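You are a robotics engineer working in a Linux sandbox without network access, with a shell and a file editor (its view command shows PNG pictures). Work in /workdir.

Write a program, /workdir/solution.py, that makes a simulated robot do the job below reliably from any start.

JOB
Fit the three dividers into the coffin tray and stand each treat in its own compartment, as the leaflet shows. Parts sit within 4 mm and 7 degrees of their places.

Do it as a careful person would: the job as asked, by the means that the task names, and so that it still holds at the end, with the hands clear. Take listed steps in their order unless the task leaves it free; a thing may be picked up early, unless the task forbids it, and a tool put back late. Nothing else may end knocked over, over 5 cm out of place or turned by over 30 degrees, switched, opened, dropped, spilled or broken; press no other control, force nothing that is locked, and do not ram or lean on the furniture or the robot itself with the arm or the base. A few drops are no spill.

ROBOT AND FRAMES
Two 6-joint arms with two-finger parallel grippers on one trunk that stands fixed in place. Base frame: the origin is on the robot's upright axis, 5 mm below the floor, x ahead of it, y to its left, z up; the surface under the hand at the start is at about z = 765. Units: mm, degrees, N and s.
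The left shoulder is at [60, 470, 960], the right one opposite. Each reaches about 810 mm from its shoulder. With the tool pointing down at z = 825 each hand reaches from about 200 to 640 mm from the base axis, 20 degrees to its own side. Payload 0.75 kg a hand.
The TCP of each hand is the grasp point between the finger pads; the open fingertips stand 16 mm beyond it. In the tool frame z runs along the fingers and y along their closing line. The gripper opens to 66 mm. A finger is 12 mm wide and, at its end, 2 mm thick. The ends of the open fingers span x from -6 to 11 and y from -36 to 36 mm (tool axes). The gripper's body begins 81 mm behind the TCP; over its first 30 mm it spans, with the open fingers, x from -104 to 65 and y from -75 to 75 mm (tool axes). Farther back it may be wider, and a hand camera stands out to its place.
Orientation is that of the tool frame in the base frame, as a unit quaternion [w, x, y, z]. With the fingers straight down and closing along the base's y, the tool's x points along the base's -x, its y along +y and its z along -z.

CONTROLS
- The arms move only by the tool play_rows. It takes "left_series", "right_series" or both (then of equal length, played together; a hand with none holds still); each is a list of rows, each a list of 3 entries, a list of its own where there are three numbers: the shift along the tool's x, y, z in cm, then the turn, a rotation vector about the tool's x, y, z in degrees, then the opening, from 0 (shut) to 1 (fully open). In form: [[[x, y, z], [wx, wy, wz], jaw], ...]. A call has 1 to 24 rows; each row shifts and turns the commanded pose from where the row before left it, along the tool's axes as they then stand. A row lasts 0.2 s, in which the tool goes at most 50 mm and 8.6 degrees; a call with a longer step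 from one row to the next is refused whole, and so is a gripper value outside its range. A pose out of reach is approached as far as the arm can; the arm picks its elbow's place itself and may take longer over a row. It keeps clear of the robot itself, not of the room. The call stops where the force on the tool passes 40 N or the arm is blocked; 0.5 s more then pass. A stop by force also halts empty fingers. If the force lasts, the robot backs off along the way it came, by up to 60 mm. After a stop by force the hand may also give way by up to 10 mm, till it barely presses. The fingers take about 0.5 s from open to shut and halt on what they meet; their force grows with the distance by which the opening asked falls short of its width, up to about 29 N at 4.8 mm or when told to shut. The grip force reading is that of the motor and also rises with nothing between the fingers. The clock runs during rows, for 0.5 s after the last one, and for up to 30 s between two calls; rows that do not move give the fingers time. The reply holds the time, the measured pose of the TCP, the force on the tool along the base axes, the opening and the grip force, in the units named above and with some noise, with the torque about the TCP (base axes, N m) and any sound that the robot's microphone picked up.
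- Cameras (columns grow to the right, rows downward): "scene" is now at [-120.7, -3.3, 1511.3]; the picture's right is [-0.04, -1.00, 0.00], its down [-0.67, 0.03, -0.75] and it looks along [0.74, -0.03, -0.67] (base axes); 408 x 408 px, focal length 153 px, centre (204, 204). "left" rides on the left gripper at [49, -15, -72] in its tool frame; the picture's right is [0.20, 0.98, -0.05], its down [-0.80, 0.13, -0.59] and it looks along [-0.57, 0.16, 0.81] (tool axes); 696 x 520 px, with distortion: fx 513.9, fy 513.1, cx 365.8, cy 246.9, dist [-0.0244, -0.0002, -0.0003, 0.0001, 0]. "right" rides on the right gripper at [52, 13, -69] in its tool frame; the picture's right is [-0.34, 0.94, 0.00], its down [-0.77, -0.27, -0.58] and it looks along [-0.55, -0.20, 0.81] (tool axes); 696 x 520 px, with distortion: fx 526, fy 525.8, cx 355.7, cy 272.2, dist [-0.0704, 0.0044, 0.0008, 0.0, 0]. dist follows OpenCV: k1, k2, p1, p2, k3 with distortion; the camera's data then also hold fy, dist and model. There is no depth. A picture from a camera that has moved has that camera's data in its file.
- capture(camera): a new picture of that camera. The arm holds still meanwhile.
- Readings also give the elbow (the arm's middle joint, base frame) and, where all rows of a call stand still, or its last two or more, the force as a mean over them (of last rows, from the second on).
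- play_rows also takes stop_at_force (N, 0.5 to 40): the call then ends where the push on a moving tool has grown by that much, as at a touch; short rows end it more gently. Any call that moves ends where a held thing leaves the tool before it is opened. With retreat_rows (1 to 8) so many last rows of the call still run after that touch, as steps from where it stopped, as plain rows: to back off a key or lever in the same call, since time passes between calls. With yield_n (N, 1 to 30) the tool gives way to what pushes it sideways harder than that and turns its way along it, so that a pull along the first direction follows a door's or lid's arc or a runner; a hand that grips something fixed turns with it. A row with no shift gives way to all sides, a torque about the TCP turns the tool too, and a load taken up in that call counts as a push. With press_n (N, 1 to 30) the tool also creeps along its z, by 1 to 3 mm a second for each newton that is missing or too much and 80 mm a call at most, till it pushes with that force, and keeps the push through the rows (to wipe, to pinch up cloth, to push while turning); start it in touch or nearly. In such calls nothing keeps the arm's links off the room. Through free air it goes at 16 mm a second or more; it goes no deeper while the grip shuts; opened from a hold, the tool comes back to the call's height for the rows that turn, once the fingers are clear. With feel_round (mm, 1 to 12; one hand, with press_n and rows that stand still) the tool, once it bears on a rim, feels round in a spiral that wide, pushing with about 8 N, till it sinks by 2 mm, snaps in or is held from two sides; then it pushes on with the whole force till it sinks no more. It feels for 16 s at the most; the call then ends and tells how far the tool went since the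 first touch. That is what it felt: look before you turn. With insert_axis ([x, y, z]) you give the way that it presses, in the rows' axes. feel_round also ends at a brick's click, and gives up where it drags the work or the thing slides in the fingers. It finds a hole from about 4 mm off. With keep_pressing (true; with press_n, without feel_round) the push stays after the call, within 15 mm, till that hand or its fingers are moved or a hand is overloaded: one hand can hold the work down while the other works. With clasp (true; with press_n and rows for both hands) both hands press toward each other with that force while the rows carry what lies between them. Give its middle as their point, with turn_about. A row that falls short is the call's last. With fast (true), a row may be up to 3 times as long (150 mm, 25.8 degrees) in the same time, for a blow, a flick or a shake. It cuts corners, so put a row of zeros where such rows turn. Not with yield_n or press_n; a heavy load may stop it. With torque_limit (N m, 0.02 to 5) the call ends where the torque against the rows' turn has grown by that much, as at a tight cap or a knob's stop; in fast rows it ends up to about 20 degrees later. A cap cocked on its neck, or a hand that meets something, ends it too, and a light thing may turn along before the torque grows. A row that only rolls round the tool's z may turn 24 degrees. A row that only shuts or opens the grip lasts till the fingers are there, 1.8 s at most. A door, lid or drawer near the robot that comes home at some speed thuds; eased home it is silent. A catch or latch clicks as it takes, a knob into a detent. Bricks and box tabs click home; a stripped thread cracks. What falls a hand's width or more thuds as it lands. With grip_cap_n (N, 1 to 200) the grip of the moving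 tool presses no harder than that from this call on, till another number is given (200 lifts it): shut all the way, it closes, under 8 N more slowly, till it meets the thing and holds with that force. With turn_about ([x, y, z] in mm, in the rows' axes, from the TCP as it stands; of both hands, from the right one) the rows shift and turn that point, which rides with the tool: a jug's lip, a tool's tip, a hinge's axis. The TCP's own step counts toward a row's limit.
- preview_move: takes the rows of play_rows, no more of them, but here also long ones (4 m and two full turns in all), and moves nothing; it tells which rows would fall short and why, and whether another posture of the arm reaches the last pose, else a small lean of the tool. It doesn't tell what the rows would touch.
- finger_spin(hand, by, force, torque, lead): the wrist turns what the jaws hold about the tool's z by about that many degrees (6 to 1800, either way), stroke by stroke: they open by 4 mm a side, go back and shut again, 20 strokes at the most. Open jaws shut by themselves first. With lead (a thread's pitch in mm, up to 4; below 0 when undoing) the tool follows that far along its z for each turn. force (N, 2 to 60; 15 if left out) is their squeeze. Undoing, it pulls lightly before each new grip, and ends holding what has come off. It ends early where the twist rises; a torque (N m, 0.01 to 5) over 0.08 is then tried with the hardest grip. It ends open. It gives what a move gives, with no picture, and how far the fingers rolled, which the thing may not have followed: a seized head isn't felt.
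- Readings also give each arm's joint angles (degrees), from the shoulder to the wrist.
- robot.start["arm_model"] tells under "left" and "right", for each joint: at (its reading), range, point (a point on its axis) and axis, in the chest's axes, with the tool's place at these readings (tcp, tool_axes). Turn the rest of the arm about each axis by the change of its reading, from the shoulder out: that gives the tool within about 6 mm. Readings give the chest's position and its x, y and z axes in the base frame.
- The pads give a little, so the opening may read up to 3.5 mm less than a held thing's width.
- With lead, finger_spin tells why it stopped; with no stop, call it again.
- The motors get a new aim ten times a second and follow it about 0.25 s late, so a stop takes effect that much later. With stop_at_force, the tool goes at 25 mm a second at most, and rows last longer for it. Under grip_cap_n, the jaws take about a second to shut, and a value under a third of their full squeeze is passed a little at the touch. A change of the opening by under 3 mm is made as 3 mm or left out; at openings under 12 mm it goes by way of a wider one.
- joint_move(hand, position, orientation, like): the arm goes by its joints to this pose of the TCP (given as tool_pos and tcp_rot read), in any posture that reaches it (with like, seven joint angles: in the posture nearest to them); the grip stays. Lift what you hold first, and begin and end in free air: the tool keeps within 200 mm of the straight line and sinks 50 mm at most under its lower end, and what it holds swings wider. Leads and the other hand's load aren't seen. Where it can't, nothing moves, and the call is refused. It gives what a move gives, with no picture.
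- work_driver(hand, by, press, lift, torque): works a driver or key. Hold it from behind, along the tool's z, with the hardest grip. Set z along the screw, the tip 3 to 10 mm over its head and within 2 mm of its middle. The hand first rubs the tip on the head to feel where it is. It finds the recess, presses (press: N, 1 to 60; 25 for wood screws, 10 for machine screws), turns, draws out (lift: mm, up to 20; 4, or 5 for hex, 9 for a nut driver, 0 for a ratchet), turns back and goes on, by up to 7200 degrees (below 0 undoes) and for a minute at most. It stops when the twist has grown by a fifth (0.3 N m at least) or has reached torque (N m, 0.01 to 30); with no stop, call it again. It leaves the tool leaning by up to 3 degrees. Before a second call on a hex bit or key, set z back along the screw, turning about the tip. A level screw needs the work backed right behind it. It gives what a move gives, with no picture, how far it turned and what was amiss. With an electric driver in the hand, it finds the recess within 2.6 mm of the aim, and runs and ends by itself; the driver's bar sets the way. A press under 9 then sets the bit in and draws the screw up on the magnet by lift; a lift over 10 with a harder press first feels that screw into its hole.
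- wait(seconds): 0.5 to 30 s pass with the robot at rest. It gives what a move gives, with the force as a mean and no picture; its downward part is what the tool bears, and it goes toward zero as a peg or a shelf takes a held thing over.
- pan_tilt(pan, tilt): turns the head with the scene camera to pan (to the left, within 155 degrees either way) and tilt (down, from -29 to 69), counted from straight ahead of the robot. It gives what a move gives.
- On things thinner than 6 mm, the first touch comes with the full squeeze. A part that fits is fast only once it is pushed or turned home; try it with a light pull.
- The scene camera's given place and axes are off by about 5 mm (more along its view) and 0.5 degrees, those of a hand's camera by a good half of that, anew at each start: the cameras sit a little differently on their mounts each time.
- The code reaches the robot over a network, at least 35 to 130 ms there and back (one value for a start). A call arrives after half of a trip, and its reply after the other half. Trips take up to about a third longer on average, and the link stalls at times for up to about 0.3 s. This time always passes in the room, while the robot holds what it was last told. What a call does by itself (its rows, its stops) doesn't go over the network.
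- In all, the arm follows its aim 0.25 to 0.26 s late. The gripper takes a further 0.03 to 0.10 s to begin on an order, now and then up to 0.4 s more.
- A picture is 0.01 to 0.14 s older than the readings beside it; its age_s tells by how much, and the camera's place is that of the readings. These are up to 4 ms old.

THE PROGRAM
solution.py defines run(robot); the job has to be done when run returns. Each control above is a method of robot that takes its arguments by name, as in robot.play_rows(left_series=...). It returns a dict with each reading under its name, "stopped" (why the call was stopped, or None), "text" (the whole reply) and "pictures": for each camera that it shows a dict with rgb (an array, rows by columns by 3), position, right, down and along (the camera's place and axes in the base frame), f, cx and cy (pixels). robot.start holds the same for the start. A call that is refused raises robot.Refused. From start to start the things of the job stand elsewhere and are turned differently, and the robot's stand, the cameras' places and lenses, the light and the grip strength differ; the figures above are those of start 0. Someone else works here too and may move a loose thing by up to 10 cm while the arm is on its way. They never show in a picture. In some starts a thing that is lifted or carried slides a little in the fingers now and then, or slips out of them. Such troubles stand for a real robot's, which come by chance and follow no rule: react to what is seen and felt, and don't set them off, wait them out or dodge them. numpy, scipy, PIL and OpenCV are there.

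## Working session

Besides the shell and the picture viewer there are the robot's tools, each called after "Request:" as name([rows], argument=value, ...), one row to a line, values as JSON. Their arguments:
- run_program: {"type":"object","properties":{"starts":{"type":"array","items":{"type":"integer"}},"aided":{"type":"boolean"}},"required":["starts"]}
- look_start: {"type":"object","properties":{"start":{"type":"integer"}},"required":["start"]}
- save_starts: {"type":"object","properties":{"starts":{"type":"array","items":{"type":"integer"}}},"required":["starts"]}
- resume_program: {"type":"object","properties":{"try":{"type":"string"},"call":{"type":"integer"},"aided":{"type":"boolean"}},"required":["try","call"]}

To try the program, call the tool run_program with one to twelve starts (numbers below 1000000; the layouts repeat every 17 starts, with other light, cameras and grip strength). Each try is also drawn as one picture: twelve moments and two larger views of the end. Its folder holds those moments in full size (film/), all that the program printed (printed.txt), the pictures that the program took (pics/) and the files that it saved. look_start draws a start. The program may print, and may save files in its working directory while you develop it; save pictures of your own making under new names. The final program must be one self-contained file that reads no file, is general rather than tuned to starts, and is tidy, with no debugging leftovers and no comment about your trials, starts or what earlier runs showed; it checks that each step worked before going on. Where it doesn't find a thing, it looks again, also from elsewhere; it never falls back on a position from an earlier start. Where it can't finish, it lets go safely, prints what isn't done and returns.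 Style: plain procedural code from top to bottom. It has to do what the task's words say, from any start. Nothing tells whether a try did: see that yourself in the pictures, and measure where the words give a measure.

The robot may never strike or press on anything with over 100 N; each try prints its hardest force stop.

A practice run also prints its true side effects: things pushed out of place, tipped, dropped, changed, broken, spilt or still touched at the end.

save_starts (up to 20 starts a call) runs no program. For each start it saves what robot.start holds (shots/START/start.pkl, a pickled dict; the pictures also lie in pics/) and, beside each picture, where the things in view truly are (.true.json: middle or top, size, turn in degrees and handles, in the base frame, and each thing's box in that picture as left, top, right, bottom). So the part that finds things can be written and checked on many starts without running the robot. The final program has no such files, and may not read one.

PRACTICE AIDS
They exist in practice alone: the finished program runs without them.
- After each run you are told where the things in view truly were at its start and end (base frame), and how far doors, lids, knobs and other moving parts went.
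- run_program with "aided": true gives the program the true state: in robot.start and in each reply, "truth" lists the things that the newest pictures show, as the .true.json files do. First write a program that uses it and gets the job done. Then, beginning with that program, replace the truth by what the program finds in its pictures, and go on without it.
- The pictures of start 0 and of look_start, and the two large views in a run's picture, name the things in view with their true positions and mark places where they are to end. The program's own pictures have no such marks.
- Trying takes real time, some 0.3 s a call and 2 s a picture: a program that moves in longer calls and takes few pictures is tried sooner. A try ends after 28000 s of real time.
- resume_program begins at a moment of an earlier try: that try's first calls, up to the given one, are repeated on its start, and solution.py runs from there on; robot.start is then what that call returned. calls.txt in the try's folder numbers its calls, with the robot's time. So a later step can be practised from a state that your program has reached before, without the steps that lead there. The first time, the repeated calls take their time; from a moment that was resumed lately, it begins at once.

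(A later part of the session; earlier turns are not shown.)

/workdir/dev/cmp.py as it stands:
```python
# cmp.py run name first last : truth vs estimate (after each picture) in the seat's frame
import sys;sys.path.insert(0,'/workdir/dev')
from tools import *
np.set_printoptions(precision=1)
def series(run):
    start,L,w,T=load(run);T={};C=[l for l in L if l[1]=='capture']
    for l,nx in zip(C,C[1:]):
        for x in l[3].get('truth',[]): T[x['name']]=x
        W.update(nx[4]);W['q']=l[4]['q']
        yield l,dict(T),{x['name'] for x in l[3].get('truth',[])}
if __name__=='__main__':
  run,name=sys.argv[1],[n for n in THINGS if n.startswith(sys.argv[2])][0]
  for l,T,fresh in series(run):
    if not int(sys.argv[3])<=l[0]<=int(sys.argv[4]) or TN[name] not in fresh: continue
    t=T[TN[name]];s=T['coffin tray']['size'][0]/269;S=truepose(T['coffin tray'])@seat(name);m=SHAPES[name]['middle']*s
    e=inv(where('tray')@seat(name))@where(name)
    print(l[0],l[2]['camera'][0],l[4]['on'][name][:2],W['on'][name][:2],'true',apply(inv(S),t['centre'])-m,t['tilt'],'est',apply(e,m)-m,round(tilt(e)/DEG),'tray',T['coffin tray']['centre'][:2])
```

```bash
cd /workdir && sed -n 1030,1480p solution.py
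```

```text
def yielding(hand, q, force, point):
    """How far the joints give way to a force, in base axes, at a point of the tool."""
    work = np.array([apply(forward(hand, q + step), point) @ force for step in 1e-5 * np.eye(7, 6)])
    return (work[:6] - work[6]) / 1e-5 / STIFFNESS


def resting_aim(hand):
    """The command under which the arm stands where it is."""
    q = W["q"][hand]
    return forward(hand, q - yielding(hand, q, *HAND_LOAD))


def read_pose(reply, hand):
    w, x, y, z = reply[hand + "_tcp_rot"]
    pose = frame(*reply[hand + "_tool_pos"])
    pose[:3, :3] = Rotation.from_quat([x, y, z, w]).as_matrix()
    return pose


def begin(robot):
    start = robot.start
    W.clear()
    W.update({"robot": robot, "random": np.random.default_rng(0), "on": {}, "base": {},
              "votes": {"ghost": np.zeros(180), "middle divider": np.zeros(2)},
              "mishaps": {hand: [] for hand in HANDS}, "stores": [], "tray homes": [], "reach checked": False,
              "searching": True, "lost": set(), "hand shapes": {}, "x": np.zeros(2 + 6 * len(BLOCKS))})
    W["x"][:2] = 760, 1  # first guesses of table height and scale, which the cameras then measure
    W["skyline"] = np.arange(-800.0, 801, 10), np.zeros(161)
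    W["P"] = np.diag(np.r_[10, 0.06, np.zeros(6 * len(BLOCKS))] ** 2)
    for key in ("shoulder", "q", "aim", "gap", "jaw", "bracket", "lens", "sag", "play"):
        W[key] = {}
    for hand in HANDS:
        model = start["arm_model"][hand]
        point = np.array(model["point"])
        upper = point[3] - point[1]
        crook = np.arccos(upper[2] / norm(upper)) * np.sign(upper[:2] @ (point[5] - point[1])[:2])
        crook -= model["at"][1] * DEG
        W["links"] = (norm(upper) * np.sin(crook), norm(upper) * np.cos(crook),
                      norm(point[5] - point[3]), norm(model["tcp"] - point[5]))
        W["shoulder"][hand] = start["chest position"] + point[1]
    for hand in HANDS:
        W["q"][hand] = inverse(hand, read_pose(start, hand))
        W["aim"][hand] = resting_aim(hand)
        W["gap"][hand] = W["jaw"][hand] = FULL_GAP
        W["lens"][hand] = start["pictures"][hand]
        W["bracket"][hand] = inv(read_pose(start, hand)) @ given_camera(start["pictures"][hand])
        W["sag"][hand], W["play"][hand] = SAG, PLAY
        loosen((hand, "joints"), np.array([0.8, 0.6, 0.8, 2.2, 1.8, 3]) * DEG)
        loosen((hand, "mount"), doubt(2, 3.5, 0.3, 0.3))
        loosen((hand, "flex"), FLEX)


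def play(hand, aims, **options):
    """Plays one row for each of these commanded poses. False if the call was cut short."""
    for first in range(0, len(aims), 24):
        rows = []
        for aim in aims[first:first + 24]:
            step = unframe(inv(W["aim"][hand]) @ aim)
            step *= min(1, 49 / (norm(step[:3]) + 1e-9), 8.5 * DEG / (norm(step[3:]) + 1e-9))
            step = step.round(7)
            rows.append([(step[:3] / 10).tolist(), (step[3:] / DEG).tolist(), float(W["jaw"][hand] / FULL_GAP)])
            W["aim"][hand] = W["aim"][hand] @ frame(*step)
        reply = W["robot"].play_rows(**{hand + "_series": rows}, **options)
        for each in HANDS:
            W["gap"][each] = reply[each + "_opening"]
        note_joints(hand, read_pose(reply, hand))
        if reply["stopped"] or "out of reach" in reply["text"]:
            W["aim"][hand] = resting_aim(hand)
            return False
    return True


def set_jaw(hand, gap, rows=2, **options):
    W["jaw"][hand] = min(gap, FULL_GAP)
    return play(hand, [W["aim"][hand]] * rows, **options)


def waypoints(hand, start, goal, pace, eased=False):
    """Poses from start to goal, at most pace mm apart. Wide turns are made by the wrist's joints."""
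    step, wrist = unframe(inv(start) @ goal), frame(z=-W["links"][3])
    first, last = inverse(hand, start), inverse(hand, goal)
    wide = norm(step[3:]) > 12 * DEG or norm(goal[:2, 3] - start[:2, 3]) > 60
    way = max(norm(step[:3]), 300 * norm(step[3:]), 160 * wide * np.abs(last - first).max())
    shares = np.linspace(0, 1, int(way / pace * (1.5 if eased else 1)) + 2)[1:]
    poses = []
    for share in shares ** 2 * (3 - 2 * shares) if eased else shares:
        pose = start @ frame(*step * share)
        if wide:
            q = first + share * (last - first)
            centre = ((1 - share) * start @ wrist + share * goal @ wrist)[:3, 3]
            arm = inverse(hand, frame(*centre) @ inv(wrist))
            q[:3] += (arm - q)[:3] * np.clip((135 * DEG - arm[2]) / (20 * DEG), 0, 1)
            height, pose = pose[2, 3], forward(hand, q)
            pose[2, 3] = height
        poses.append(pose)
    return poses


def learn_lag(hand, before):
    """Refines each joint's sag and friction by how it trails its aim after a short, free move.

    As far as a shift of the whole hand explains the sag, it is put down to the noted command, which drifts.
    """
    q, play_width, aim = W["q"][hand], W["play"][hand], W["aim"][hand]
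    lag = inverse(hand, aim) + W["sag"][hand] - inverse(hand, resting_aim(hand))
    way = np.sign(q - before) * (np.abs(q - before) > 0.12 * DEG)
    surprise = np.clip(lag - np.where(way, way * play_width, lag.clip(-play_width, play_width)), -DEG, DEG)
    sag = W["sag"][hand] - 0.2 * surprise
    per_mm = np.array([inverse(hand, frame(*step) @ aim) - inverse(hand, aim) for step in np.eye(3)]).T
    drift = 0.25 * np.linalg.lstsq(per_mm, sag - SAG, rcond=1e-2)[0]
    W["aim"][hand] = frame(*drift) @ aim
    W["sag"][hand] = np.clip(sag - per_mm @ drift, -0.7 * DEG, 0.7 * DEG)
    W["play"][hand] = np.clip(play_width + 0.03 * way * surprise, 0.03 * DEG, DEG)


def follow(hand, poses, push=(0, 0, 0), point=PAD):
    """Leads the true tool through the poses, aiming each joint past its sag and friction.

    With push, that point of the tool builds up this force on the way.
    """
    unflex = inv(frame(*W["x"][AT[hand, "flex"]]))
    joints = np.array([inverse(hand, pose @ unflex) for pose in poses]) - W["x"][AT[hand, "joints"]]
    steps = np.diff(np.vstack([W["q"][hand], joints]), axis=0)
    ways = np.clip(steps * min(len(poses), 6) / (0.12 * DEG), -1, 1) ** 3
    aims = []
    for row, (q, way) in enumerate(zip(joints, ways), 1):
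        aim = q + way * W["play"][hand] - W["sag"][hand] - yielding(hand, q, *HAND_LOAD)
        aim += yielding(hand, q, np.array(push) * min(1, 1.5 * row / len(poses)), point)
        aim[1:3] = min(aim[1], 71 * DEG), max(aim[2], 19 * DEG)
        aims.append(forward(hand, aim))
    return play(hand, aims + aims[-1:])


def glide(hand, poses):
    """A move that ends in free air. A wide miss there shows that the noted command is off."""
    if not follow(hand, poses):
        return False
    if apart(where(hand), poses[-1]) < 12 or joint_room(hand, poses[-1]) < -2:
        return True
    W["aim"][hand] = where(hand) @ inv(poses[-1]) @ W["aim"][hand]
    return move(hand, poses[-1])


def move(hand, goal, pace=8.0):
    """A short, straight move through free air."""
    before = W["q"][hand]
    done = follow(hand, waypoints(hand, where(hand), goal, pace))
    if done:
        learn_lag(hand, before)
    return done


def press(hand, goal, push, point=PAD, rows=5):
    """A slow move in touch, which ends pushing with the given force."""
    poses = waypoints(hand, where(hand), goal, min(2.5, apart(where(hand), goal) / rows + 0.01))
    return follow(hand, poses, push, point)


def apart(a, b):
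    """How far two poses differ, with a degree counted as 1 mm."""
    step = unframe(inv(a) @ b)
    return max(norm(step[:3]), norm(step[3:]) / DEG)


def settle(hand, goal, within=1.0, tries=4, pace=6.0):
    """Moves to the goal and corrects until the tool is about there. False if a call was cut short."""
    beyond = np.zeros(3)
    for attempt in range(tries):
        if not move(hand, frame(*beyond) @ goal, pace):
            return False
        if apart(where(hand), goal) < within * (1 + 0.15 * attempt):
            break
        beyond += 0.25 * (goal - where(hand))[:3, 3].clip(-5, 5)
    return True


# ---------------------------------------------------------------- keeping clear

TRUNK = solid(box((-300, 160), (-700, 700), (0, 865)))


def surroundings(hand=None, but=()):
    """Solids and surface points of table, trunk and things; for a hand, the other hand as well."""
    but = tuple(but) + ((held_by(hand),) if hand else ())
    solids = thing_solids(but) + [np.array([[0, 0, 1, -table_z()]]), TRUNK]
    points = [cloud(name) for name in W["on"] if name not in but] + [np.zeros((1, 3))]
    if hand:
        other = OTHER[hand]
        parts, skin = hand_shape(other, W["gap"][other])
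        for up, back in ((0, 0), (-40, 0), (0, 45)) if held_by(other) else ((0, 0),):
            pose = frame(z=up) @ where(other) @ frame(z=-back)
            solids += [planes - [0, 0, 0, 35] for planes in placed(parts, pose)]
            points.append(apply(pose, skin[::2]))
    return solids, np.vstack(points)


def clearance(hand, pose, gap, around):
    """The room round the hand, less an allowance for tilt that grows with the way from the fingertips."""
    solids, skin = hand_shape(hand, gap)
    near = apply(inv(pose), around[1])
    room = np.r_[gaps(apply(pose, skin), around[0]), gaps(near, solids)]
    return (room - 0.08 * np.clip(norm(np.vstack([skin, near]), axis=1) - 40, 0, 100)).min()


def overreach(hand, pose):
    """How far the hand stands out behind the things of the job, where the leaflet and the like are."""
    x, y, z = apply(pose, hand_shape(hand, FULL_GAP)[1]).T
    return max(0, (x - np.interp(y, *W["skyline"]) - 0.2 * (z - table_z())).max())


def note_skyline():
    """Keeps, for each y, the x up to which the room above the table is known to be free."""
    points = np.vstack([cloud(name) for name in W["on"]])
    y, x = W["skyline"]
    behind = points[:, 0] - 0.6 * np.maximum(np.abs(y[:, None] - points[:, 1]) - 20, 0)
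    W["skyline"] = y, np.maximum(x, behind.max(1).clip(where("tray")[0, 3]) + 15)


def bearing(hand, point):
    out = point[:2] - W["shoulder"][hand][:2]
    return np.arctan2(out[1], out[0])


def raised(hand, pose, level):
    """The pose lifted to that level, and drawn toward the shoulder if it is then out of reach."""
    pose = frame(z=max(0, level - pose[2, 3])) @ pose
    for _ in range(30):
        if inverse(hand, pose)[2] > LIMITS[0, 2]:
            break
        way = bearing(hand, pose[:3, 3])
        pose = frame(-2 * np.cos(way), -2 * np.sin(way)) @ pose
    return pose


def travel(hand, goal):
    """Goes up, across and down to the goal, only as high as hand and load need to pass."""
    start, load, around = where(hand), held_by(hand), surroundings(hand)
    carried = apply(inv(start), cloud(load)) if load else np.zeros((1, 3))

    def free(pose):
        return min(clearance(hand, pose, W["jaw"][hand] or W["gap"][hand], around),
                   gaps(apply(pose, carried), around[0]).min()) > 15

    lowest = min(start[2, 3], goal[2, 3])
    if W["searching"] and norm(goal[:2, 3] - start[:2, 3]) > 15:
        lowest = max(lowest, table_z() + 115)
    for level in np.arange(lowest, max(lowest, table_z() + 150) + 11, 10):
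        up, over = raised(hand, start, level), raised(hand, goal, level)
        if all(free(pose) for pose in [up] + waypoints(hand, up, over, 15)):
            break
    else:
        if apart(where(OTHER[hand]), parking(OTHER[hand])) > 40 and not held_by(OTHER[hand]):
            return park(OTHER[hand]) and travel(hand, goal)
    legs = [(a, b) for a, b in ((start, up), (up, over), (over, goal)) if apart(a, b) > 0.5]
    poses = [pose for a, b in legs for pose in waypoints(hand, a, b, 24 if load else 36, eased=True)]
    return glide(hand, poses or [goal])


def parking(hand):
    return tool_pose(W["shoulder"][hand] + [210, 0, 40], 0, 0)


def park(hand):
    """Takes the hand straight up and then home; the other one goes first if it bars the way."""
    for each in (hand, OTHER[hand], hand):
        start, goal = where(each), parking(each)
        up = raised(each, start, table_z() + 125)
        way = waypoints(each, start, up, 30, eased=True) + waypoints(each, up, goal, 40, eased=True)
        if (apart(start, goal) < 40 or glide(each, way)) and each == hand:
            return True
    return False


# ---------------------------------------------------------------- choosing views

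def viewpoint(hand, point, distance, azimuth, lean):
    """The tool pose from which the camera sees the point just past the fingertips."""
    eye = W["bracket"][hand][:3, 3]
    sight = np.array([9, 0, 16]) - eye
    pose = tool_pose((0, 0, 0), azimuth, lean)
    pose[:3, 3] = point - pose[:3, :3] @ (eye + distance * sight / norm(sight))
    return pose


def best_view(hand, points, but=(), azimuth=None, lean=10 * DEG):
    """The safe pose that shows the points best, near the wished azimuth and lean."""
    centre = (points.min(0) + points.max(0)) / 2
    around = surroundings(hand)
    screens = thing_solids(but) + hand_solids(OTHER[hand])
    natural = bearing(hand, centre)
    size = np.array(W["lens"][hand]["rgb"].shape[1::-1])
    best = None, np.inf
    for turn, tip, distance in product(np.arange(-120, 121, 15) * DEG, np.arange(-20, 41, 10) * DEG,
                                       (140, 175, 215, 260, 320, 400)):
        cost = distance / 120 + 0.4 * turn ** 2 + 2 * (tip - lean) ** 2
        if azimuth is not None:
            cost += 3 * wrap(natural + turn - azimuth) ** 2
        pose = viewpoint(hand, centre, distance, natural + turn, tip)
        if cost > best[1] or joint_room(hand, pose) < 6:
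            continue
        if W["searching"] and pose[2, 3] < table_z() + 110:
            continue
        eye = pose @ W["bracket"][hand]
        framed = (np.abs(project(W["lens"][hand], apply(inv(eye), points)) - size / 2) < size / 2 - 25).all(1)
        fingers = placed(hand_shape(hand, FULL_GAP)[0][:2], pose)
        cost += (12 if W["searching"] else 6) * np.mean(~framed | hidden(points, eye[:3, 3], screens + fingers, -1))
        beyond = overreach(hand, pose)
        cost += (beyond / 15) ** 2
        if cost < best[1] and beyond < 45 and clearance(hand, pose, FULL_GAP, around) > 25:
            best = pose, cost
    return best[0]


def go_to_view(hand, points, names, **wishes):
    pose = best_view(hand, points, names, **wishes)
    if pose is not None:
        travel(hand, pose)
    set_jaw(hand, FULL_GAP)


def go_and_look(hand, points, *names, **wishes):
    """Takes the open hand to a good view of the points, if there is one, and looks."""
    go_to_view(hand, points, names, **wishes)
    return look([hand], *names)


# ---------------------------------------------------------------- choosing grips

def seat(name):
    """A part's place in the tray's frame."""
    x, y, turn = PLACES[name]
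    return frame(x * scale(), y * scale(), FLOOR * scale(), rz=turn)


def like_turns(name):
    """The turns, in degrees, after which a part looks the same."""
    if name in ("ghost", "middle divider"):
        return (0,)
    return (0, 180) if name in DIVIDERS else tuple(range(0, 360, 15))


def edgewise(grip):
    """Whether a tool at that pose in a divider's frame takes it by its edges, not by its faces."""
    return abs(grip[2, 1]) > 0.7


def width(name, grip=np.eye(4)):
    return GRIP_WIDTH.get(name, HEIGHT if edgewise(grip) else THICKNESS) * scale()


def present_grip(hand):
    return inv(where(held_by(hand))) @ where(hand)


def grips(name):
    """Ways to hold a part so that it can be stood down: turn about it and lean in degrees, and mm off its middle."""
    if name in TREATS:
        return list(product(range(0, 360, 15), range(-10, 41, 5) if upright(name) else range(-65, 56, 5), (0,)))
    reach = HALF_LENGTH[name] * scale() - 20
    return list(product((0, 180), range(-35, 41, 5), [u for u in range(-64, 65, 8) if 10 < abs(u) < reach]))


def grip_pose(name, grip):
    """The tool in the part's frame."""
    turn, lean, off = grip
    pad = (0, off, GRIP_HEIGHT[name] * scale()) if name in TREATS else (off, 0, HEIGHT * scale() - 10)
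    return tool_pose(pad, turn * DEG, lean * DEG) @ frame(*-PAD)


def pose_cost(hand, pose, gap, around, wanted=7):
    """What speaks against working at a pose: tight joints or room, reaching far back, a mishap there."""
    room = joint_room(hand, pose)
    if room < 0 or joint_room(hand, frame(z=40) @ pose) < -5:
        return np.inf
    free = clearance(hand, pose, gap, around)
    if free < 0:
        return np.inf
    lacks = (20 - room) / 10, (8 - room) / 4, 2.3 * (1 - free / wanted), overreach(hand, pose) / 25
    return (sum(max(0, lack) ** 2 for lack in lacks)
            + sum(2 * np.exp(-(apart(pose, other) / 30) ** 2) for other in W["mishaps"][hand]))


def grip_costs(name, pose, keys, taking):
    """The cost of each (hand, grip) that can take the part, or let go of it, at this pose."""
    around = surroundings(but=[name])
    costs = {}
    for hand, grip in keys:
        tool = pose @ grip_pose(name, grip)
        cost = pose_cost(hand, tool, width(name) + 7, around, 14 if taking else 6)
        if cost < np.inf:
            costs[hand, grip] = cost + 1.5 * (np.pi - tilt(tool)) ** 2 + (grip[2] / 70) ** 2
    return costs


def seat_costs(name):
    """For each (hand, grip), the least cost of putting the part in, and the part's turn for it."""
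    costs = {}
    for (hand, grip), cost in grip_costs(name, where("tray") @ seat(name), product(HANDS, grips(name)), False).items():
        for turn in like_turns(name):
            key = hand, ((grip[0] - turn) % 360, grip[1], -grip[2] if turn else grip[2])
            costs[key] = min(costs.get(key, (np.inf, 0)), (cost, turn))
    return costs


def cheapest(costs, count):
    ranked = sorted(costs, key=costs.get)
    return [key for hand in HANDS for key in [k for k in ranked if k[0] == hand][:count]]


def resting_places(name):
    """Poses on the bare table, between the arms, where a part can stand to be gripped anew."""
    solids = thing_solids([name])
    spots = box(np.arange(230, 520, 10), np.arange(-200, 201, 20), (table_z(),))
    stretch = np.max([norm(spots[:, :2] - W["shoulder"][hand][:2], axis=1) for hand in HANDS], 0)
    half = HALF_LENGTH.get(name, 0) * scale()
    places = []
    for turn in np.arange(0, 360, 15) * DEG:
        points = (spots[:, None] + apply(frame(rz=turn), box(np.linspace(-half, half, 5), (0,), (15,)))).reshape(-1, 3)
        free = gaps(points, solids) - (25 if name in TREATS else 0)
        room = np.minimum(free, bare_room(points) - 10).reshape(-1, 5).min(1)
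        cost = np.where(room > 10, (np.maximum(45 - room, 0) / 20) ** 2, np.inf)
        best = np.argmin(cost + (np.maximum(stretch - 540, 0) / 70) ** 2)
        places.append((frame(*spots[best], rz=turn), cost[best]))
    return [place for place in places if place[1] < np.inf]


def relays(name, here, there, attitude=np.eye(4)):
    """Moves that put the part on the table by a grip of the first kind, for one of the second to take it."""
    plans = []
    for spot, cost in resting_places(name) if here and there else ():
        down = grip_costs(name, spot @ attitude, cheapest(here, 30), False)
        up = grip_costs(name, spot @ attitude, cheapest(there, 30), True)
        if down and up:
            hand, grip = key = min(down, key=lambda k: here[k] + down[k])
            cost += 3.5 + here[key] + down[key] + min(up[k] + there[k] for k in up)
            plans.append((cost, hand, grip_pose(name, grip), "table", inv(where("table")) @ spot @ attitude))
    return plans


def turnings(name):
    """Moves that lay a fallen treat down in the open, so that a slanted grip can then turn it further."""
    keys = product(HANDS, product((0, 180), range(-220, 221, 10), (-7, 0, 7)))
    here = {key: cost + abs(key[1][2]) / 2 for key, cost in grip_costs(name, where(name), keys, True).items()}
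    plans = []
    for tip in {88, max(88, round(tilt(where(name)) / DEG))}:
        slanted = dict.fromkeys(product(HANDS, ((0, tip - 43, 0), (180, 43 - tip, 0))), tip - 78)
        lying = frame(z=width(name) / 2, ry=tip * DEG) @ frame(*-SHAPES[name]["middle"] * scale())
        plans += relays(name, here, slanted, lying)
    return plans
```

```bash
cd /workdir && sed -n 1480,1740p solution.py
```

```text
    return plans


def crowding_costs(hand, name, held):
    """The cost of each grip of the other hand, beside a hand that is at this pose in the divider's frame."""
    solids, skin = placed(hand_shape(hand, 46)[0], held), hand_shape(OTHER[hand], 30)[1]
    return {grip: (max(0, 55 - gaps(apply(grip_pose(name, grip), skin), solids).min()) / 12) ** 2
            for grip in grips(name) if grip[1] % 10 == 0}


def passings(name):
    """Moves that take a fallen divider by its edges, to pass it to the other hand."""
    around, plans = surroundings(but=[name]), []
    spots = [u * scale() for u in (-62, -48, -32, 32, 48, 62) if abs(u) < HALF_LENGTH[name] - 6]
    for hand, along, roll, turn, lean in product(HANDS, spots, (-90, 90), (0, 180), range(-10, 31, 10)):
        grip = (frame(along, 0, HEIGHT * scale() / 2, rx=roll * DEG)
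                @ tool_pose((0, 0, 5), turn * DEG, lean * DEG) @ frame(-PAD[0], 0, -16))
        cost = pose_cost(hand, where(name) @ grip, width(name, grip), around, 10) + (lean / 30) ** 2
        if cost < np.inf:
            plans.append((4 + cost + min(crowding_costs(hand, name, grip).values()), hand, grip, OTHER[hand], None))
    return plans


def plan_move(name):
    """The best next move of a part: cost, hand, grip, what it goes onto and its pose there."""
    here = grip_costs(name, where(name), product(HANDS, grips(name)), True)
    there = seat_costs(name)
    plans = [(here[key] + cost, key[0], grip_pose(name, key[1]), "tray", seat(name) @ frame(rz=turn * DEG))
             for key, (cost, turn) in there.items() if key in here]
    if all(plan[0] > 4 for plan in plans):
        plans += relays(name, here, {key: cost for key, (cost, _) in there.items()})
    if not upright(name):
        plans += turnings(name) if name in TREATS else passings(name)
    return min(plans, key=lambda plan: plan[0], default=None)


def plan_meeting(hand, name):
    """Where in the air to hold a divider out to the other hand, and that hand's grip."""
    other, around, seats = OTHER[hand], surroundings(but=[name]), seat_costs(name)
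    costs = {(other, grip): cost + min(seats.get((other, grip), (6,))[0], 6)
             for grip, cost in crowding_costs(hand, name, present_grip(hand)).items()}
    plans = []
    for x, y, end, turn, roll in product((300, 360), (-60, 0, 60), (0, 180), (-30, 0, 30), (-55, -40, 40, 55)):
        pose = frame(x, y, table_z() + 140, rz=(end + turn) * DEG) @ frame(rx=roll * DEG)
        giving = pose_cost(hand, tool_for(hand, pose), FULL_GAP, around, 30) + (turn / 30) ** 2
        for key in cheapest(costs, 25) if giving < np.inf else ():
            grip = grip_pose(name, key[1])
            plans.append((giving + costs[key] + pose_cost(other, pose @ grip, FULL_GAP, around, 30), pose, grip))
    best = min(plans, key=lambda plan: plan[0], default=(np.inf,))
    return best[1:] if best[0] < np.inf else None


def tool_for(hand, goal):
    """The tool pose that brings the hand's load to the goal."""
    return goal @ present_grip(hand)


def workable(hand, goal):
    """Whether the load, as it really sits in the fingers, can be brought to the goal."""
    pose = tool_for(hand, goal)
    around = surroundings(but=[held_by(hand)])
    return joint_room(hand, pose) > -1.5 and clearance(hand, pose, W["gap"][hand], around) > -0.5


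def other_destination(hand, name, seats):
    """The best of these seats for the load as it is held, or else a place to rest it."""
    options = [(0, "tray", pose) for pose in seats]
    options += [(20 + cost, "table", inv(where("table")) @ pose) for pose, cost in resting_places(name)]
    around = surroundings(but=[name])
    costs = [cost + pose_cost(hand, tool_for(hand, where(onto) @ pose), width(name) + 5, around)
             for cost, onto, pose in options]
    return options[np.argmin(costs)][1:] if min(costs, default=np.inf) < np.inf else (None, None)


def wall_grips():
    """Poses of the tool, in the tray's frame, that pinch a wall."""
    poses = []
    for a, b in zip(TRAY_OUTLINE, np.roll(TRAY_OUTLINE, -1, 0)):
        wall = frame(*a * scale(), rz=np.arctan2(*(b - a)[::-1]))
        for share, turn, lean in product((0.25, 0.4, 0.7), (0, np.pi), np.arange(0, 41, 10) * DEG):
            point = np.array([share * norm(b - a), WALL / 2, RIM - 9]) * scale()
            poses.append(wall @ tool_pose(point, turn, lean) @ frame(*-PAD))
    return poses


def filling_cost(tray):
    """How hard the farthest places, as far as they are empty, would be to fill with the tray there."""
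    state, cost = snapshot(), 0
    put("tray", "table", tray, np.zeros(6))
    for name in PARTS:
        if name in ("ghost", "cupcake", "pumpkin") and W["on"][name] != "tray":
            cost += min([(30, 0), *seat_costs(name).values()])[0]
        put(name, "tray", tray @ seat(name), np.zeros(6))
    restore(state)
    return cost


def way_home():
    """The shift that would take the tray back to where it was found."""
    return min(((home - middle("tray")) * [1, 1, 0] for home in W["tray homes"]), key=norm)


def plan_pull():
    """The hand, grip and shift to slide the tray, if it has strayed or its far places are too hard to reach."""
    tray, rim, strayed = where("tray"), cloud("tray"), norm(way_home()) > PULL + 6
    if W["reach checked"] and not strayed:
        return None
    costs = [(np.inf if strayed else filling_cost(tray), np.zeros(3))]
    if costs[0][0] < 7:
        return None
    others = thing_solids([name for name in THINGS if "tray" in (name, W["on"][name])])
    for home, way in product(W["tray homes"], np.arange(120, 241, 20) * DEG):
        shift = (home - middle("tray")) * [1, 1, 0] + PULL * np.array([np.cos(way), np.sin(way), 0])
        on_cloth = np.sum(bare_room(rim + shift) < 8) <= np.sum(bare_room(rim) < 8)
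        if on_cloth and gaps(np.vstack([rim + shift / 2, rim + shift]), others).min() > 15:
            costs.append((filling_cost(frame(*shift) @ tray) + (norm(shift) / 30) ** 2, shift))
    shift = min(costs, key=lambda entry: entry[0])[1]
    around, plans = surroundings(), []
    for hand, grip in product(HANDS, wall_grips() if shift.any() else ()):
        lever = np.cross((tray @ grip - tray)[:3, 3], shift)[2] / norm(shift)
        if joint_room(hand, frame(*shift) @ tray @ grip) > 2:
            plans.append((pose_cost(hand, tray @ grip, 30, around) + (lever / 50) ** 2, hand, grip, shift))
    best = min(plans, key=lambda plan: plan[0], default=(np.inf,))
    return best[1:] if best[0] < np.inf else None


# ---------------------------------------------------------------- looking round

def nearest_hand(point):
    """The empty hand whose shoulder is nearest to the point."""
    return min((hand for hand in HANDS if not held_by(hand)),
               key=lambda hand: norm(point[:2] - W["shoulder"][hand][:2]))


def search_at(spot, names, radius=125, turns=(0, -40, 40)):
    """Looks at a spot from several sides. Gives those of the named things that it finds there."""
    hand, points = nearest_hand(spot), disc(0.8 * radius, 0.35 * radius, (20,)) + [*spot[:2], table_z()]
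    park(OTHER[hand])
    views = [go_and_look(hand, points, azimuth=bearing(hand, spot) + turn * DEG)[0][0] for turn in turns]
    return [name for name in names if (name == "tray" or "tray" not in W["lost"]) and hunt(views, name, spot, radius)]


def search_round(spot, names):
    return search_at(spot, names, 155, (-20, 20, -70, 70))


def overview(pan=0):
    """A picture of the table from the scene camera, with the hands out of the way."""
    for hand in HANDS:
        park(hand)
    W["robot"].pan_tilt(pan=pan, tilt=50)
    return W["robot"].capture(camera="scene")["pictures"]["scene"]


def table_spots(start):
    """Spots that cover the table within reach, the nearest to the start first."""
    spots = box(np.arange(330, 700, 140), np.arange(-450, 601, 150), (0,))
    spots = spots[spots[:, 0] < np.interp(spots[:, 1], *W["skyline"]) + 110]
    return sorted(spots, key=lambda spot: norm(spot[:2] - start[:2]))


def find_tray(picture):
    for spot in patches(top_view(picture)[0], 130, 68, (450, 0)):
        W["skyline"][1][:] = spot[0]
        if search_at(spot, ["tray"], 90, (0,)) or search_at(spot, ["tray"], 130):
            note_skyline()
            hand = OTHER[nearest_hand(spot)]
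            park(OTHER[hand])
            go_and_look(hand, cloud("tray"), "tray")
            return True
    return False


def survey():
    """Finds the tray and all parts. False if something isn't to be found."""
    for hand in HANDS:
        if not find_own_fingers(prepare(W["lens"][hand], hand)):
            park(hand)
            find_own_fingers(take(hand))
    for pan in (0, 15, -15):
        picture = overview(pan)
        if find_tray(picture):
            break
    else:
        return False
    for group, hints in zip((DIVIDERS, TREATS), read_map(picture)):
        spots = hints + table_spots(hints[0])
        for attempt in range(len(spots)):
            known = [middle(name)[:2] for name in group if name in W["on"]]
            missing = [name for name in SEARCH_ORDER if name in group and name not in W["on"]]
            if not missing:
                break
            if known and attempt in (1, 3):
                search_round(np.mean(known, 0), missing)
            else:
                search_at(spots.pop(0), missing)
        else:
            return False
        W["stores"].append(np.median(known, 0))
    W["tray homes"].append(middle("tray"))
    note_bare_cloth(picture, 70)
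    note_skyline()
    W["searching"] = False
    return True


def recover(needed="tray"):
    """Searches for what was missed, near where it was. True if the tray and the needed part are known.

    For these two the search goes on all over the table.
    """
    searches, tray = dict.fromkeys(SEARCH_ORDER, 0), middle("tray")
    while due := [name for name in searches if name in W["lost"]
                  and searches[name] < (25 if name in ("tray", needed) else 1)]:
        last, count = middle(due[0]), searches[due[0]]
        spots = [last, last] + table_spots(last)
        W["searching"] = True
        (search_round if count == 1 else search_at)(spots[count % len(spots)], due)
        W["searching"] = False
        searches[due[0]] += 1
    if norm(middle("tray") - tray) > 25:
        W["tray homes"].append(middle("tray"))
        W["reach checked"] = False
    if any(searches.values()):
        note_bare_cloth(overview(), 130)
        note_skyline()
    return not W["lost"] & {"tray", needed}


def neighbours(name):
    return [other for other in PARTS if other != name and W["on"][other] == "table"
            and norm(middle(other) - middle(name)) < 170]


def find_in_slots(name):
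    """Looks with one hand, then with the other, whether a divider is in its slots, if only raised or cocked."""
    for hand in HANDS:
        put(name, "tray", where("tray") @ seat(name), np.array([2, 0.3, 8, 0.4 * DEG, 8 * DEG, 0.2 * DEG]))
        park(OTHER[hand])
        if go_and_look(hand, cloud(name), name)[1][name]:
            break


def review(name):
    """Looks over a part and its neighbours, and finds again what has been moved."""
    for divider in DIVIDERS:
        if divider in W["lost"] and W["on"][divider] == "tray":
            find_in_slots(divider)
    if not recover(name):
        return False
    group, hand = [name] + neighbours(name), nearest_hand(middle(name))
    park(OTHER[hand])
    go_and_look(hand, np.vstack([cloud(each)[::4] for each in group]), *group)
    return recover(name)


# ---------------------------------------------------------------- handling

def holding(hand):
    """Whether the fingers are still about as far apart as their load is wide."""
    wide = width(held_by(hand), present_grip(hand))
```

```bash
cd /workdir && sed -n 1740,2095p solution.py
```

```text
    wide = width(held_by(hand), present_grip(hand))
    return 0.45 * wide < W["gap"][hand] < wide + 8


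def let_go(hand, gap):
    """Takes the push off, so that the hand stays where it is, and opens the fingers."""
    follow(hand, [where(hand)] * 2)
    set_jaw(hand, gap, rows=3)


def withdraw(hand):
    """Draws the fingers up and away from what they have let go, and opens them fully."""
    near = raised(hand, where(hand) @ frame(z=-15), where(hand)[2, 3] + 38)
    away = raised(hand, near @ frame(z=-30), near[2, 3] + 36)
    glide(hand, waypoints(hand, where(hand), near, 5) + waypoints(hand, near, away, 8))
    set_jaw(hand, FULL_GAP)


def reach_for(hand, name, grip, gap, also=()):
    """Brings the fingers round a thing. False if it, or one of the others, isn't as it was."""
    planned = where(name) @ grip
    travel(hand, frame(z=12) @ planned @ frame(x=14, z=-50))
    set_jaw(hand, FULL_GAP)
    if False in look([hand], name, *also)[1].values() or apart(where(name) @ grip, planned) > 12:
        return False
    move(hand, frame(z=8) @ where(name) @ grip @ frame(z=-24))
    if look([hand], name)[1][name] is False or apart(where(name) @ grip, planned) > 16:
        return False
    set_jaw(hand, gap)
    return settle(hand, where(name) @ grip, 1.5) and apart(where(hand), where(name) @ grip) < 4


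def pull_tray(hand, grip, shift):
    """Pinches a wall of the tray and slides the tray over the cloth. False if it found no hold."""
    park(OTHER[hand])
    reached = reach_for(hand, "tray", grip, 30)
    if reached:
        set_jaw(hand, 0, rows=4, grip_cap_n=200)
        start, tray = where(hand), where("tray")
        press(hand, frame(*shift) @ start, shift / norm(shift))
        let_go(hand, 30)
        put("tray", "table", frame(*(where(hand) - start)[:2, 3]) @ tray, doubt(5, 0, 0, 3))
    else:
        W["mishaps"][hand].append(where("tray") @ grip)
    withdraw(hand)
    go_and_look(hand, cloud("tray"), "tray")
    return reached


def note_grip(hand, name):
    """Lets a part's estimate ride on the hand, squared up between the pads that have shut on it."""
    in_hand = inv(where(hand)) @ where(name)
    pad = apply(inv(in_hand), PAD)
    if name in TREATS:
        in_hand[1, 3] -= apply(in_hand, pad * [0, 0, 1])[1]
        spread = doubt(1, 1, 1.5, 0) if upright(name) else doubt(2, 2, 6, 0)
    elif edgewise(inv(in_hand)):
        spread = doubt(3, 3, 4, 4)
    else:
        normal = in_hand[:3, 1] * np.sign(in_hand[1, 1])
        in_hand = frame(*PAD, *np.cross(normal, [0, 1, 0])) @ frame(*-PAD) @ in_hand
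        in_hand[1, 3] -= apply(in_hand, pad * [1, 0, 1])[1]
        spread = np.array([3, 0.3, 1.5, 0.8 * DEG, 1.5 * DEG, 0.6 * DEG])
    put(name, hand, where(hand) @ in_hand, spread)


def pick(hand, name, grip, also):
    """Takes a part and lifts it a little. True if it is then in the hand."""
    room = clearance(hand, where(name) @ grip, width(name, grip), surroundings(but=[name]))
    if not reach_for(hand, name, grip, width(name, grip) + np.clip(room, 8, 16), also):
        W["mishaps"][hand].append(where(name) @ grip)
        withdraw(hand)
        return False
    if name in DIVIDERS and edgewise(grip):
        press(hand, where(name) @ grip @ frame(z=9), 0.5 * where(hand)[:3, 2])
    set_jaw(hand, 0, rows=4, grip_cap_n=SOFT_GRIP if name in TREATS else 200)
    note_grip(hand, name)
    return move(hand, raised(hand, where(hand), where(hand)[2, 3] + 25)) and holding(hand) or still_held(hand)


def still_held(hand):
    """Shuts the fingers to feel for their load. If it is gone, notes that and takes the hand away."""
    set_jaw(hand, 0, rows=6)
    if holding(hand):
        return True
    name = held_by(hand)
    put(name, "table", frame(*where(name)[:2, 3], table_z() + 5, rz=heading(where(name))), doubt(8, 4, 0, 0))
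    W["lost"].add(name)
    withdraw(hand)
    return False


def hand_over(hand, name):
    """Passes a divider that is held by its edges to the other hand, which takes it by its faces."""
    other = OTHER[hand]
    for _ in range(4):
        meeting = plan_meeting(hand, name)
        if meeting is None:
            break
        pose, grip = meeting
        if travel(hand, tool_for(hand, pose)) and holding(hand):
            look([hand], name)
            if reach_for(other, name, grip, 30) and set_jaw(other, 0, rows=4, grip_cap_n=200):
                if 0.45 * width(name) < W["gap"][other] < width(name) + 3:
                    note_grip(other, name)
            spare = OTHER[W["on"][name]]
            let_go(spare, 46)
            move(spare, where(spare) @ frame(z=-60))
            park(spare)
            if spare == hand:
                return True
        W["mishaps"][other].append(pose @ grip)
        if not still_held(hand):
            return False
    put_away(hand, name)
    return False


def watch(hand, name):
    """Both cameras look at a part, first that of the other hand. True if they see it."""
    return bool(look((OTHER[hand], hand), name)[1][name])


def corners(hand, name, pose):
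    """Looks how far a held divider's two lower corners are from their seat: along, aside and up."""
    loosen("tray", doubt(1.5, 0, 0, 0.7))
    loosen(name, np.array([1, 0.1, 1, 0.4 * DEG, 2 * DEG, 0.3 * DEG]))
    watch(hand, name)
    ends = box(np.array([-1, 1]) * HALF_LENGTH[name] * scale(), (0,), (0,))
    return (apply(inv(where("tray") @ pose) @ where(name), ends) - ends).T


def above(hand, pose, up, aside=0.0, roll=0.0):
    """The tool pose that holds the load so far from this pose in the tray."""
    return tool_for(hand, where("tray") @ pose @ frame(0, aside, up, rx=roll))


def nudging_side(hand, goal):
    """The side from which nudges push the tray back home, unless the arm has too little room there."""
    sides = (-1, 1) if way_home() @ goal[:3, 1] > 0 else (1, -1)
    return max(sides, key=lambda side: min(15, joint_room(hand, tool_for(hand, goal @ frame(rx=side * SLANT)))))


def thread(hand, name, pose, mouth):
    """Lowers a divider onto the mouth of its slots, at that height, and nudges it till it sinks in.

    A cross divider comes down to one side and slanted, so that its lower edge hooks the slots.
    """
    nudges = 0
    for _ in range(16):
        if nudges == 0:
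            side = nudging_side(hand, where("tray") @ pose @ frame(z=mouth))
            slant = side * np.array([2.0, SLANT]) * (name in SLOT_END)
            if not (settle(hand, above(hand, pose, mouth + 7, *slant), 1.5, 2) and watch(hand, name)
                    and workable(hand, where("tray") @ pose @ frame(z=4))
                    and settle(hand, above(hand, pose, mouth + 3, *slant), 1.0)
                    and press(hand, above(hand, pose, mouth - 2.5, *slant), (0, 0, -0.1))):
                return False
        along, aside, up = corners(hand, name, pose @ frame(z=mouth))
        if up.max() < -1.8:
            return True
        nudges += 1
        if name not in SLOT_END:
            side = np.clip(aside.mean() / 2, -0.6, 0.6)
        short = np.sign(side) * aside
        passed = short.min() < -1.8 or (short.max() < -0.9 and up.min() > -0.8)
        if nudges > 6 or passed or short.max() > 5 or abs(along[0]) > 2.8:
            nudges = 0
            continue
        stuck = np.clip(short + 0.3, 0.1, 1) * np.where(up > -1.8, 1, 0.3)
        point = apply(inv(where(hand)) @ where(name), [HALF_LENGTH[name] * (stuck[1] - stuck[0]) / stuck.sum(), 0, 0])
        force = [np.clip(0.2 * (up[0] - up[1]) - 0.6 * along[0], -1, 1), -side * (0.7 + 0.6 * nudges), -0.2 * nudges]
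        goal = above(hand, pose, min(up.mean(), 0) + mouth - 4, -0.5 * side, slant[1])
        if not press(hand, goal, (where("tray") @ pose)[:3, :3] @ force, point, 9):
            break
    return False


def insert(hand, name, pose):
    """Threads a divider into its slots and pushes it home.

    The middle divider first takes the cross dividers into its own notches, and then enters theirs.
    """
    mouths = scale() * np.array([RIM - FLOOR] if name in SLOT_END else [HEIGHT, HEIGHT - NOTCH])
    if not all(thread(hand, name, pose, mouth) for mouth in mouths):
        return False
    for up, push in ((mouths[-1] - 13, 0.5), (-2, 1.5), (-2, 3.5), (-2, 6)):
        pressed = press(hand, above(hand, pose, up), (0, 0, -push))
        heights = corners(hand, name, pose)[2]
        if heights.max() < 1.2 or np.ptp(heights) > 14 or not (pressed and workable(hand, where("tray") @ pose)):
            break
    return heights.max() < 14


def lower(hand, name, onto, pose):
    """Stands the load on the tray's floor or on the table, anew if it comes down beside its place."""
    def at(up):
        return tool_for(hand, frame(z=up) @ where(onto) @ pose)

    if not (settle(hand, at(30), 2, 2) and settle(hand, at(5), 1.5, 2)):
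        return False
    watch(hand, name)
    drift = np.zeros(2)
    for allowed in (1.2, 1.4, 1.7, np.inf) if onto == "tray" else (np.inf,):
        back = frame(*-drift)
        if not (settle(hand, back @ at(3), 1.0) and press(hand, back @ at(-1), (0, 0, -0.4), rows=3)):
            return False
        miss = (where(hand) - at(0))[:2, 3]
        if norm(miss) < allowed:
            return True
        drift += 0.5 * miss


def release(hand, name, onto, pose):
    """Lets go of the load, which is at about that pose, and looks whether it stays there."""
    now, wide = inv(where(onto)) @ where(name), width(name, present_grip(hand))
    if name in DIVIDERS and onto == "tray":
        spread = doubt(0.6, 0.7 + abs(now[2, 3] - pose[2, 3]), 1, 0.3)
    else:
        off = apply(now - pose, SHAPES[name]["middle"] * scale())
        pose = frame(*off[:2]) @ pose @ frame(rz=heading(inv(pose) @ now))
        spread = doubt(1.5, 0.4, 0.5, name in DIVIDERS) if upright(name) else doubt(4, 4, 6, 4 * (name in DIVIDERS))
    put(name, onto, where(onto) @ pose, spread)
    W["votes"]["ghost"] *= 0.2 if name == "ghost" else 1
    room = clearance(hand, where(hand), wide, surroundings(but=[name]))
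    let_go(hand, wide + np.clip(1.6 * room, 6, 14))
    withdraw(hand)
    if not watch(hand, name):
        W["lost"].add(name)


def deliver(hand, name, onto=None, pose=None):
    """Carries the load to its destination, under the other hand's camera, and leaves it there."""
    for attempt in range(6):
        if attempt > 0 or onto is None or not workable(hand, where(onto) @ pose):
            seats = [seat(name) @ frame(rz=turn * DEG) for turn in like_turns(name) if attempt < 3]
            onto, pose = other_destination(hand, name, seats)
            if onto is None:
                break
        goal = tool_for(hand, where(onto) @ pose)
        if travel(hand, raised(hand, goal, goal[2, 3] + 42)) and holding(hand):
            points = np.vstack([cloud(name), apply(where(onto) @ pose, SHAPES[name]["cloud"] * scale())])
            go_to_view(OTHER[hand], points, [name], lean=20 * DEG)
            watch(hand, name)
            if "tray" not in W["lost"] and workable(hand, where(onto) @ pose):
                slotted = name in DIVIDERS and onto == "tray"
                if insert(hand, name, pose) if slotted else lower(hand, name, onto, pose):
                    return release(hand, name, onto, pose)
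                W["mishaps"][hand].append(goal)
                move(hand, raised(hand, where(hand), goal[2, 3] + 42), 5)
        if not still_held(hand):
            return
        if "tray" in W["lost"] and not recover():
            break
    put_away(hand, name)


def put_away(hand, name):
    """Lowers the load as it hangs till it rests on something, and lets go."""
    solids = surroundings(but=[name])[0]
    drop = next(drop for drop in range(0, 600, 2) if gaps(cloud(name) - [0, 0, drop], solids).min() < 0)
    press(hand, frame(z=-drop) @ where(hand), (0, 0, -0.4))
    release(hand, name, "table", inv(where("table")) @ where(name))
    W["lost"].add(name)


# ---------------------------------------------------------------- the job

def misfit(name):
    """How far a part is from its place, as a share of what is allowed."""
    if W["on"].get(name) != "tray" or name in W["lost"]:
        return np.inf
    off = inv(where("tray") @ seat(name)) @ where(name)
    turned = min(abs(wrap(heading(off) - turn * DEG)) for turn in like_turns(name))
    if name in TREATS and name != "ghost":
        turned = 0
    return max(norm(off[:3, 3]) / TOLERANCE, max(turned, tilt(off)) / ANGLE_TOLERANCE)


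def move_part(name, watched):
    """Plans and tries one move of a part, with an eye on the watched ones. False if there is no plan."""
    plan, fallen, source = plan_move(name), not upright(name), W["on"][name]
    if plan is None:
        return False
    _, hand, grip, onto, pose = plan
    park(OTHER[hand])
    if pick(hand, name, grip, watched):
        if onto not in HANDS:
            deliver(hand, name, onto, pose)
        elif hand_over(hand, name):
            deliver(onto, name)
        if fallen and name in TREATS:
            W["lost"].add(name)  # only a new search tells for sure which way up it is now
        if name == "middle divider" and W["on"][name] != "tray" and not source == onto == "table":
            W["lost"].update(SLOT_END)  # it may have taken the cross dividers along
    return True


def bring(name):
    """Moves a part, by way of the table or the other hand if need be, till it sits in its place.

    The middle divider needs both cross dividers seated, and they can't be lifted from under it.
    """
    for attempt in range(12):
        covered = W["on"]["middle divider"] == "tray"
        if name == "middle divider" and not covered and not all(bring(cross) for cross in SLOT_END):
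            break
        if misfit(name) < GOOD_FIT or not review(name):
            break
        if misfit(name) < GOOD_FIT + 0.03 * attempt or (name in SLOT_END and covered):
            break
        pull = plan_pull()
        W["reach checked"] = pull is None or pull_tray(*pull)
        if pull is None and not move_part(name, neighbours(name) if attempt < 2 else ()):
            if misfit(name) > 1:
                W["lost"].add(name)  # something else may have been taken for it
            break
    return misfit(name) < 1


def inspect():
    """Looks over the tray with both hands and gives the parts that aren't in their places."""
    seen = {name: False for name in PARTS}
    for hand in HANDS:
        park(OTHER[hand])
        for name in PARTS:
            loosen(name, doubt(1, 0.3, 0.3, 0) if name in TREATS else doubt(0.2, 0.7, 0.3, 0))
        now = go_and_look(hand, cloud("tray"), *THINGS, lean=-10 * DEG)[1]
        seen = {name: seen[name] or now[name] for name in seen}
    W["lost"] = {name for name in PARTS if not seen[name]}
    return [name for name in PARTS if misfit(name) > 0.85]


def do_job():
    if not survey():
        return
    for step in STEPS:
        left_over = [name for name in step if not bring(name)]
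        if not all(bring(name) for name in left_over):
            return
    for name in inspect():
        bring(name)


def run(robot):
    begin(robot)
    try:
        do_job()
    except robot.Refused as refusal:
        print("The robot refused a call:", refusal)
    for hand in HANDS:
        if held_by(hand):
            put_away(hand, held_by(hand))
        park(hand)
    undone = [name for name in PARTS if misfit(name) > 1]
    print("Not in place: " + ", ".join(undone) if undone else "All dividers and treats are in place.")
```

```bash
cd /workdir && cat dev/tools.py && cat dev/t_down.py && cat dev/mont.py && ls runs/030_start85/pics | grep png | tail -40 && tail -150 runs/030_start85/calls.txt | cut -c1-120 | head -60
```

```text
import sys,pickle,json,time,glob
sys.path.insert(0,'/workdir/dev')
import numpy as np,cv2,sol
from sol import *
np.set_printoptions(precision=2,suppress=True,linewidth=200)
TN={'tray':'coffin tray','long divider':'long cross divider','short divider':'short cross divider','middle divider':'middle divider','ghost':'meringue ghost','marshmallow':'lime marshmallow','cupcake':'mini cupcake','brownie':'cobweb brownie','pumpkin':'pumpkin cake'}
RUNS=('004_start0','004_start1','004_start3','004_start6','004_start14')
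class Fake:
    def __init__(s,start): s.start=start
def draw(pic,uv,good=None,im=None):
    im=pic['rgb'][...,::-1].copy() if im is None else im
    for i,p in enumerate(uv): cv2.circle(im,(int(p[0]*8),int(p[1]*8)),8,(0,255,0) if good is None or good[i] else (255,0,255),-1,cv2.LINE_AA,3)
    return im
def tile(ims,cols,sc,out='/workdir/v/a.png',flip=True,labels=None):
    ims=[cv2.resize(i[::-1,::-1] if flip else i,None,fx=sc,fy=sc,interpolation=cv2.INTER_AREA) for i in ims]
    for im,l in zip(ims,labels or []): cv2.putText(im,str(l),(3,14),0,.5,(0,255,255),1)
    while len(ims)%cols: ims.append(ims[0]*0)
    cv2.imwrite(out,np.vstack([np.hstack(ims[i:i+cols]) for i in range(0,len(ims),cols)]))
def truepose(t): return frame(*t['centre'][:2],t['foot_top_z'][0],rz=t['yaw']*DEG)
def oldviews(run):
    L=pickle.load(open(f'/workdir/runs/{run}/log.pkl','rb'));T={};out=[]
    for t,r in L:
        for x in r.get('truth',[]): T[x['name']]=x
    for t,r in L:
        if t[0]!='cap': last=(t,r)
        elif t[1]!='scene': out.append((t[1],r['pictures'][t[1]],last[1],last[0]))
    return out,T,L[0][1]
def shot_truth(i):
    t={}
    for c in ('scene','left','right'):
        for x in json.load(open(f'/workdir/shots/{i%17}/pics/000_{c}.true.json'))['things']: t.setdefault(x['name'],x)
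    return t
SURVEYS=['007_start%d'%i for i in (0,1,2,3)]+['008_start21']+['007_start%d'%i for i in (5,6,7,8)]+['008_start%d'%i for i in range(26,34)]
def load(run):
    start,L,w,bare=pickle.load(open(f'/workdir/runs/{run}/log.pkl','rb'));T={}
    for r in [start]+[l[3] for l in L]:
        for x in r.get('truth',[]) or []: T.setdefault(x['name'],x)
    begin(Fake(start));W['bare']=bare
    return start,L,w,T
def picture(run,l):
    c=l[2]['camera'];p=dict(l[3]['pictures'][c])
    for f in sorted(glob.glob(f'/workdir/runs/{run}/pics/*_{c}.json')):
        if f not in JS: JS[f]=json.load(open(f))
        j=JS[f]
        if np.allclose(j['position'],p['position'],atol=.051) and abs(j.get('age_s',0)-p.get('age_s',0))<1e-6 and '/000_' not in f:
            p['rgb']=cv2.imread(f[:-4]+'png')[...,::-1].copy();p['file']=f[:-4]+'png';return p
JS={}
# set-down error of treats: truth and estimate after release, and at the very end
import sys,os;sys.path.insert(0,'/workdir/dev')
from cmp import *
rows=[]
for run in [r for r in sorted(os.listdir('/workdir/runs')) if r[:3] in sys.argv[1:]]:
    prev=None;name=None;since=9
    for l,T,fresh in series(run):
        held=[n for n,c in l[4]['on'].items() if c in HANDS]
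        if held: name=held[0];hand=l[4]['on'][name]
        since=0 if held else since+1
        if since==2 and name in TREATS and W['on'][name]=='tray':
            t=T[TN[name]];s=T['coffin tray']['size'][0]/269;S=truepose(T['coffin tray'])@frame(PLACES[name][0]*s,PLACES[name][1]*s,FLOOR*s);m=SHAPES[name]['middle']*s
            e=inv(where('tray')@seat(name))@where(name);tr=(apply(inv(S),t['centre'])-m)
            rows.append((run,l[0],name,tr[:2],(apply(e,m)-m)[:2],(where(hand)[:3,:3].T@S[:3,:3]@(tr*[1,1,0]))[:2]))
        prev=l
for n in TREATS:
    R=[r for r in rows if r[2]==n];t=np.array([r[3] for r in R]);e=np.array([r[4] for r in R]);k=np.array([r[5] for r in R])
    print(n[:4],len(R),'true',np.percentile(norm(t,axis=1),[50,90,100]),'tool xy mean',k.mean(0),'sd',k.std(0),'est-true',(e-t).mean(0),(e-t).std(0))
for r in rows:
    if norm(r[3])>2.8: print(r[:3],r[3],r[4])
import sys,cv2,numpy as np
# usage: mont.py out cols scale files...
out,cols,sc=sys.argv[1],int(sys.argv[2]),float(sys.argv[3])
ims=[]
for f in sys.argv[4:]:
    im=cv2.imread(f)
    if im.shape[:2]==(520,696): im=im[::-1,::-1].copy()
    im=cv2.resize(im,(int(696*sc),int(520*sc)),interpolation=cv2.INTER_AREA if sc<1 else cv2.INTER_CUBIC)
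    cv2.putText(im,'/'.join(f.split('/')[-3:]).replace('pics/','').replace('runs/',''),(4,14),0,0.45,(0,255,255),1)
    ims.append(im)
while len(ims)%cols: ims.append(ims[0]*0)
cv2.imwrite(out,np.vstack([np.hstack(ims[i:i+cols]) for i in range(0,len(ims),cols)]))
282_left.png
288_right.png
293_left.png
295_left.png
305_right.png
306_left.png
310_right.png
311_left.png
321_right.png
322_left.png
328_left.png
332_right.png
335_right.png
337_right.png
347_left.png
348_right.png
351_left.png
352_right.png
362_left.png
363_right.png
368_right.png
371_right.png
373_right.png
384_left.png
385_right.png
389_left.png
390_right.png
399_left.png
400_right.png
405_right.png
410_right.png
412_right.png
422_left.png
423_right.png
429_left.png
430_right.png
440_left.png
441_right.png
445_left.png
450_right.png
256 436.5 s capture
257 438.3 s play_rows
258 438.4 s capture
259 440.5 s play_rows
260 442.5 s play_rows
261 445.7 s play_rows
262 447.8 s play_rows
263 453.3 s play_rows
264 459.0 s play_rows
265 460.6 s play_rows
266 461.6 s play_rows
267 461.7 s capture
268 461.9 s capture
269 463.3 s play_rows
270 465.1 s play_rows
271 465.2 s capture
272 465.4 s capture
273 466.6 s play_rows
274 467.6 s play_rows
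275 468.6 s play_rows
276 469.6 s play_rows
277 471.0 s play_rows
278 472.2 s play_rows
279 473.8 s play_rows
280 477.4 s play_rows
281 478.6 s play_rows
282 478.7 s capture
283 478.9 s capture
284 484.5 s play_rows
285 485.7 s play_rows
286 489.0 s play_rows
287 490.0 s play_rows
288 490.1 s capture
289 494.1 s play_rows
290 498.1 s play_rows
291 499.1 s play_rows
292 499.2 s capture
293 501.9 s play_rows
294 502.9 s play_rows
295 503.0 s capture
296 504.9 s play_rows
297 505.0 s capture
298 506.8 s play_rows
299 508.8 s play_rows
300 511.4 s play_rows
301 512.9 s play_rows
302 518.5 s play_rows
303 524.7 s play_rows
304 525.5 s play_rows
305 526.5 s play_rows
306 526.5 s capture
307 526.7 s capture
308 528.1 s play_rows
309 529.9 s play_rows
310 530.0 s capture
311 530.2 s capture
312 531.4 s play_rows
313 532.4 s play_rows
314 533.5 s play_rows
315 534.5 s play_rows
```

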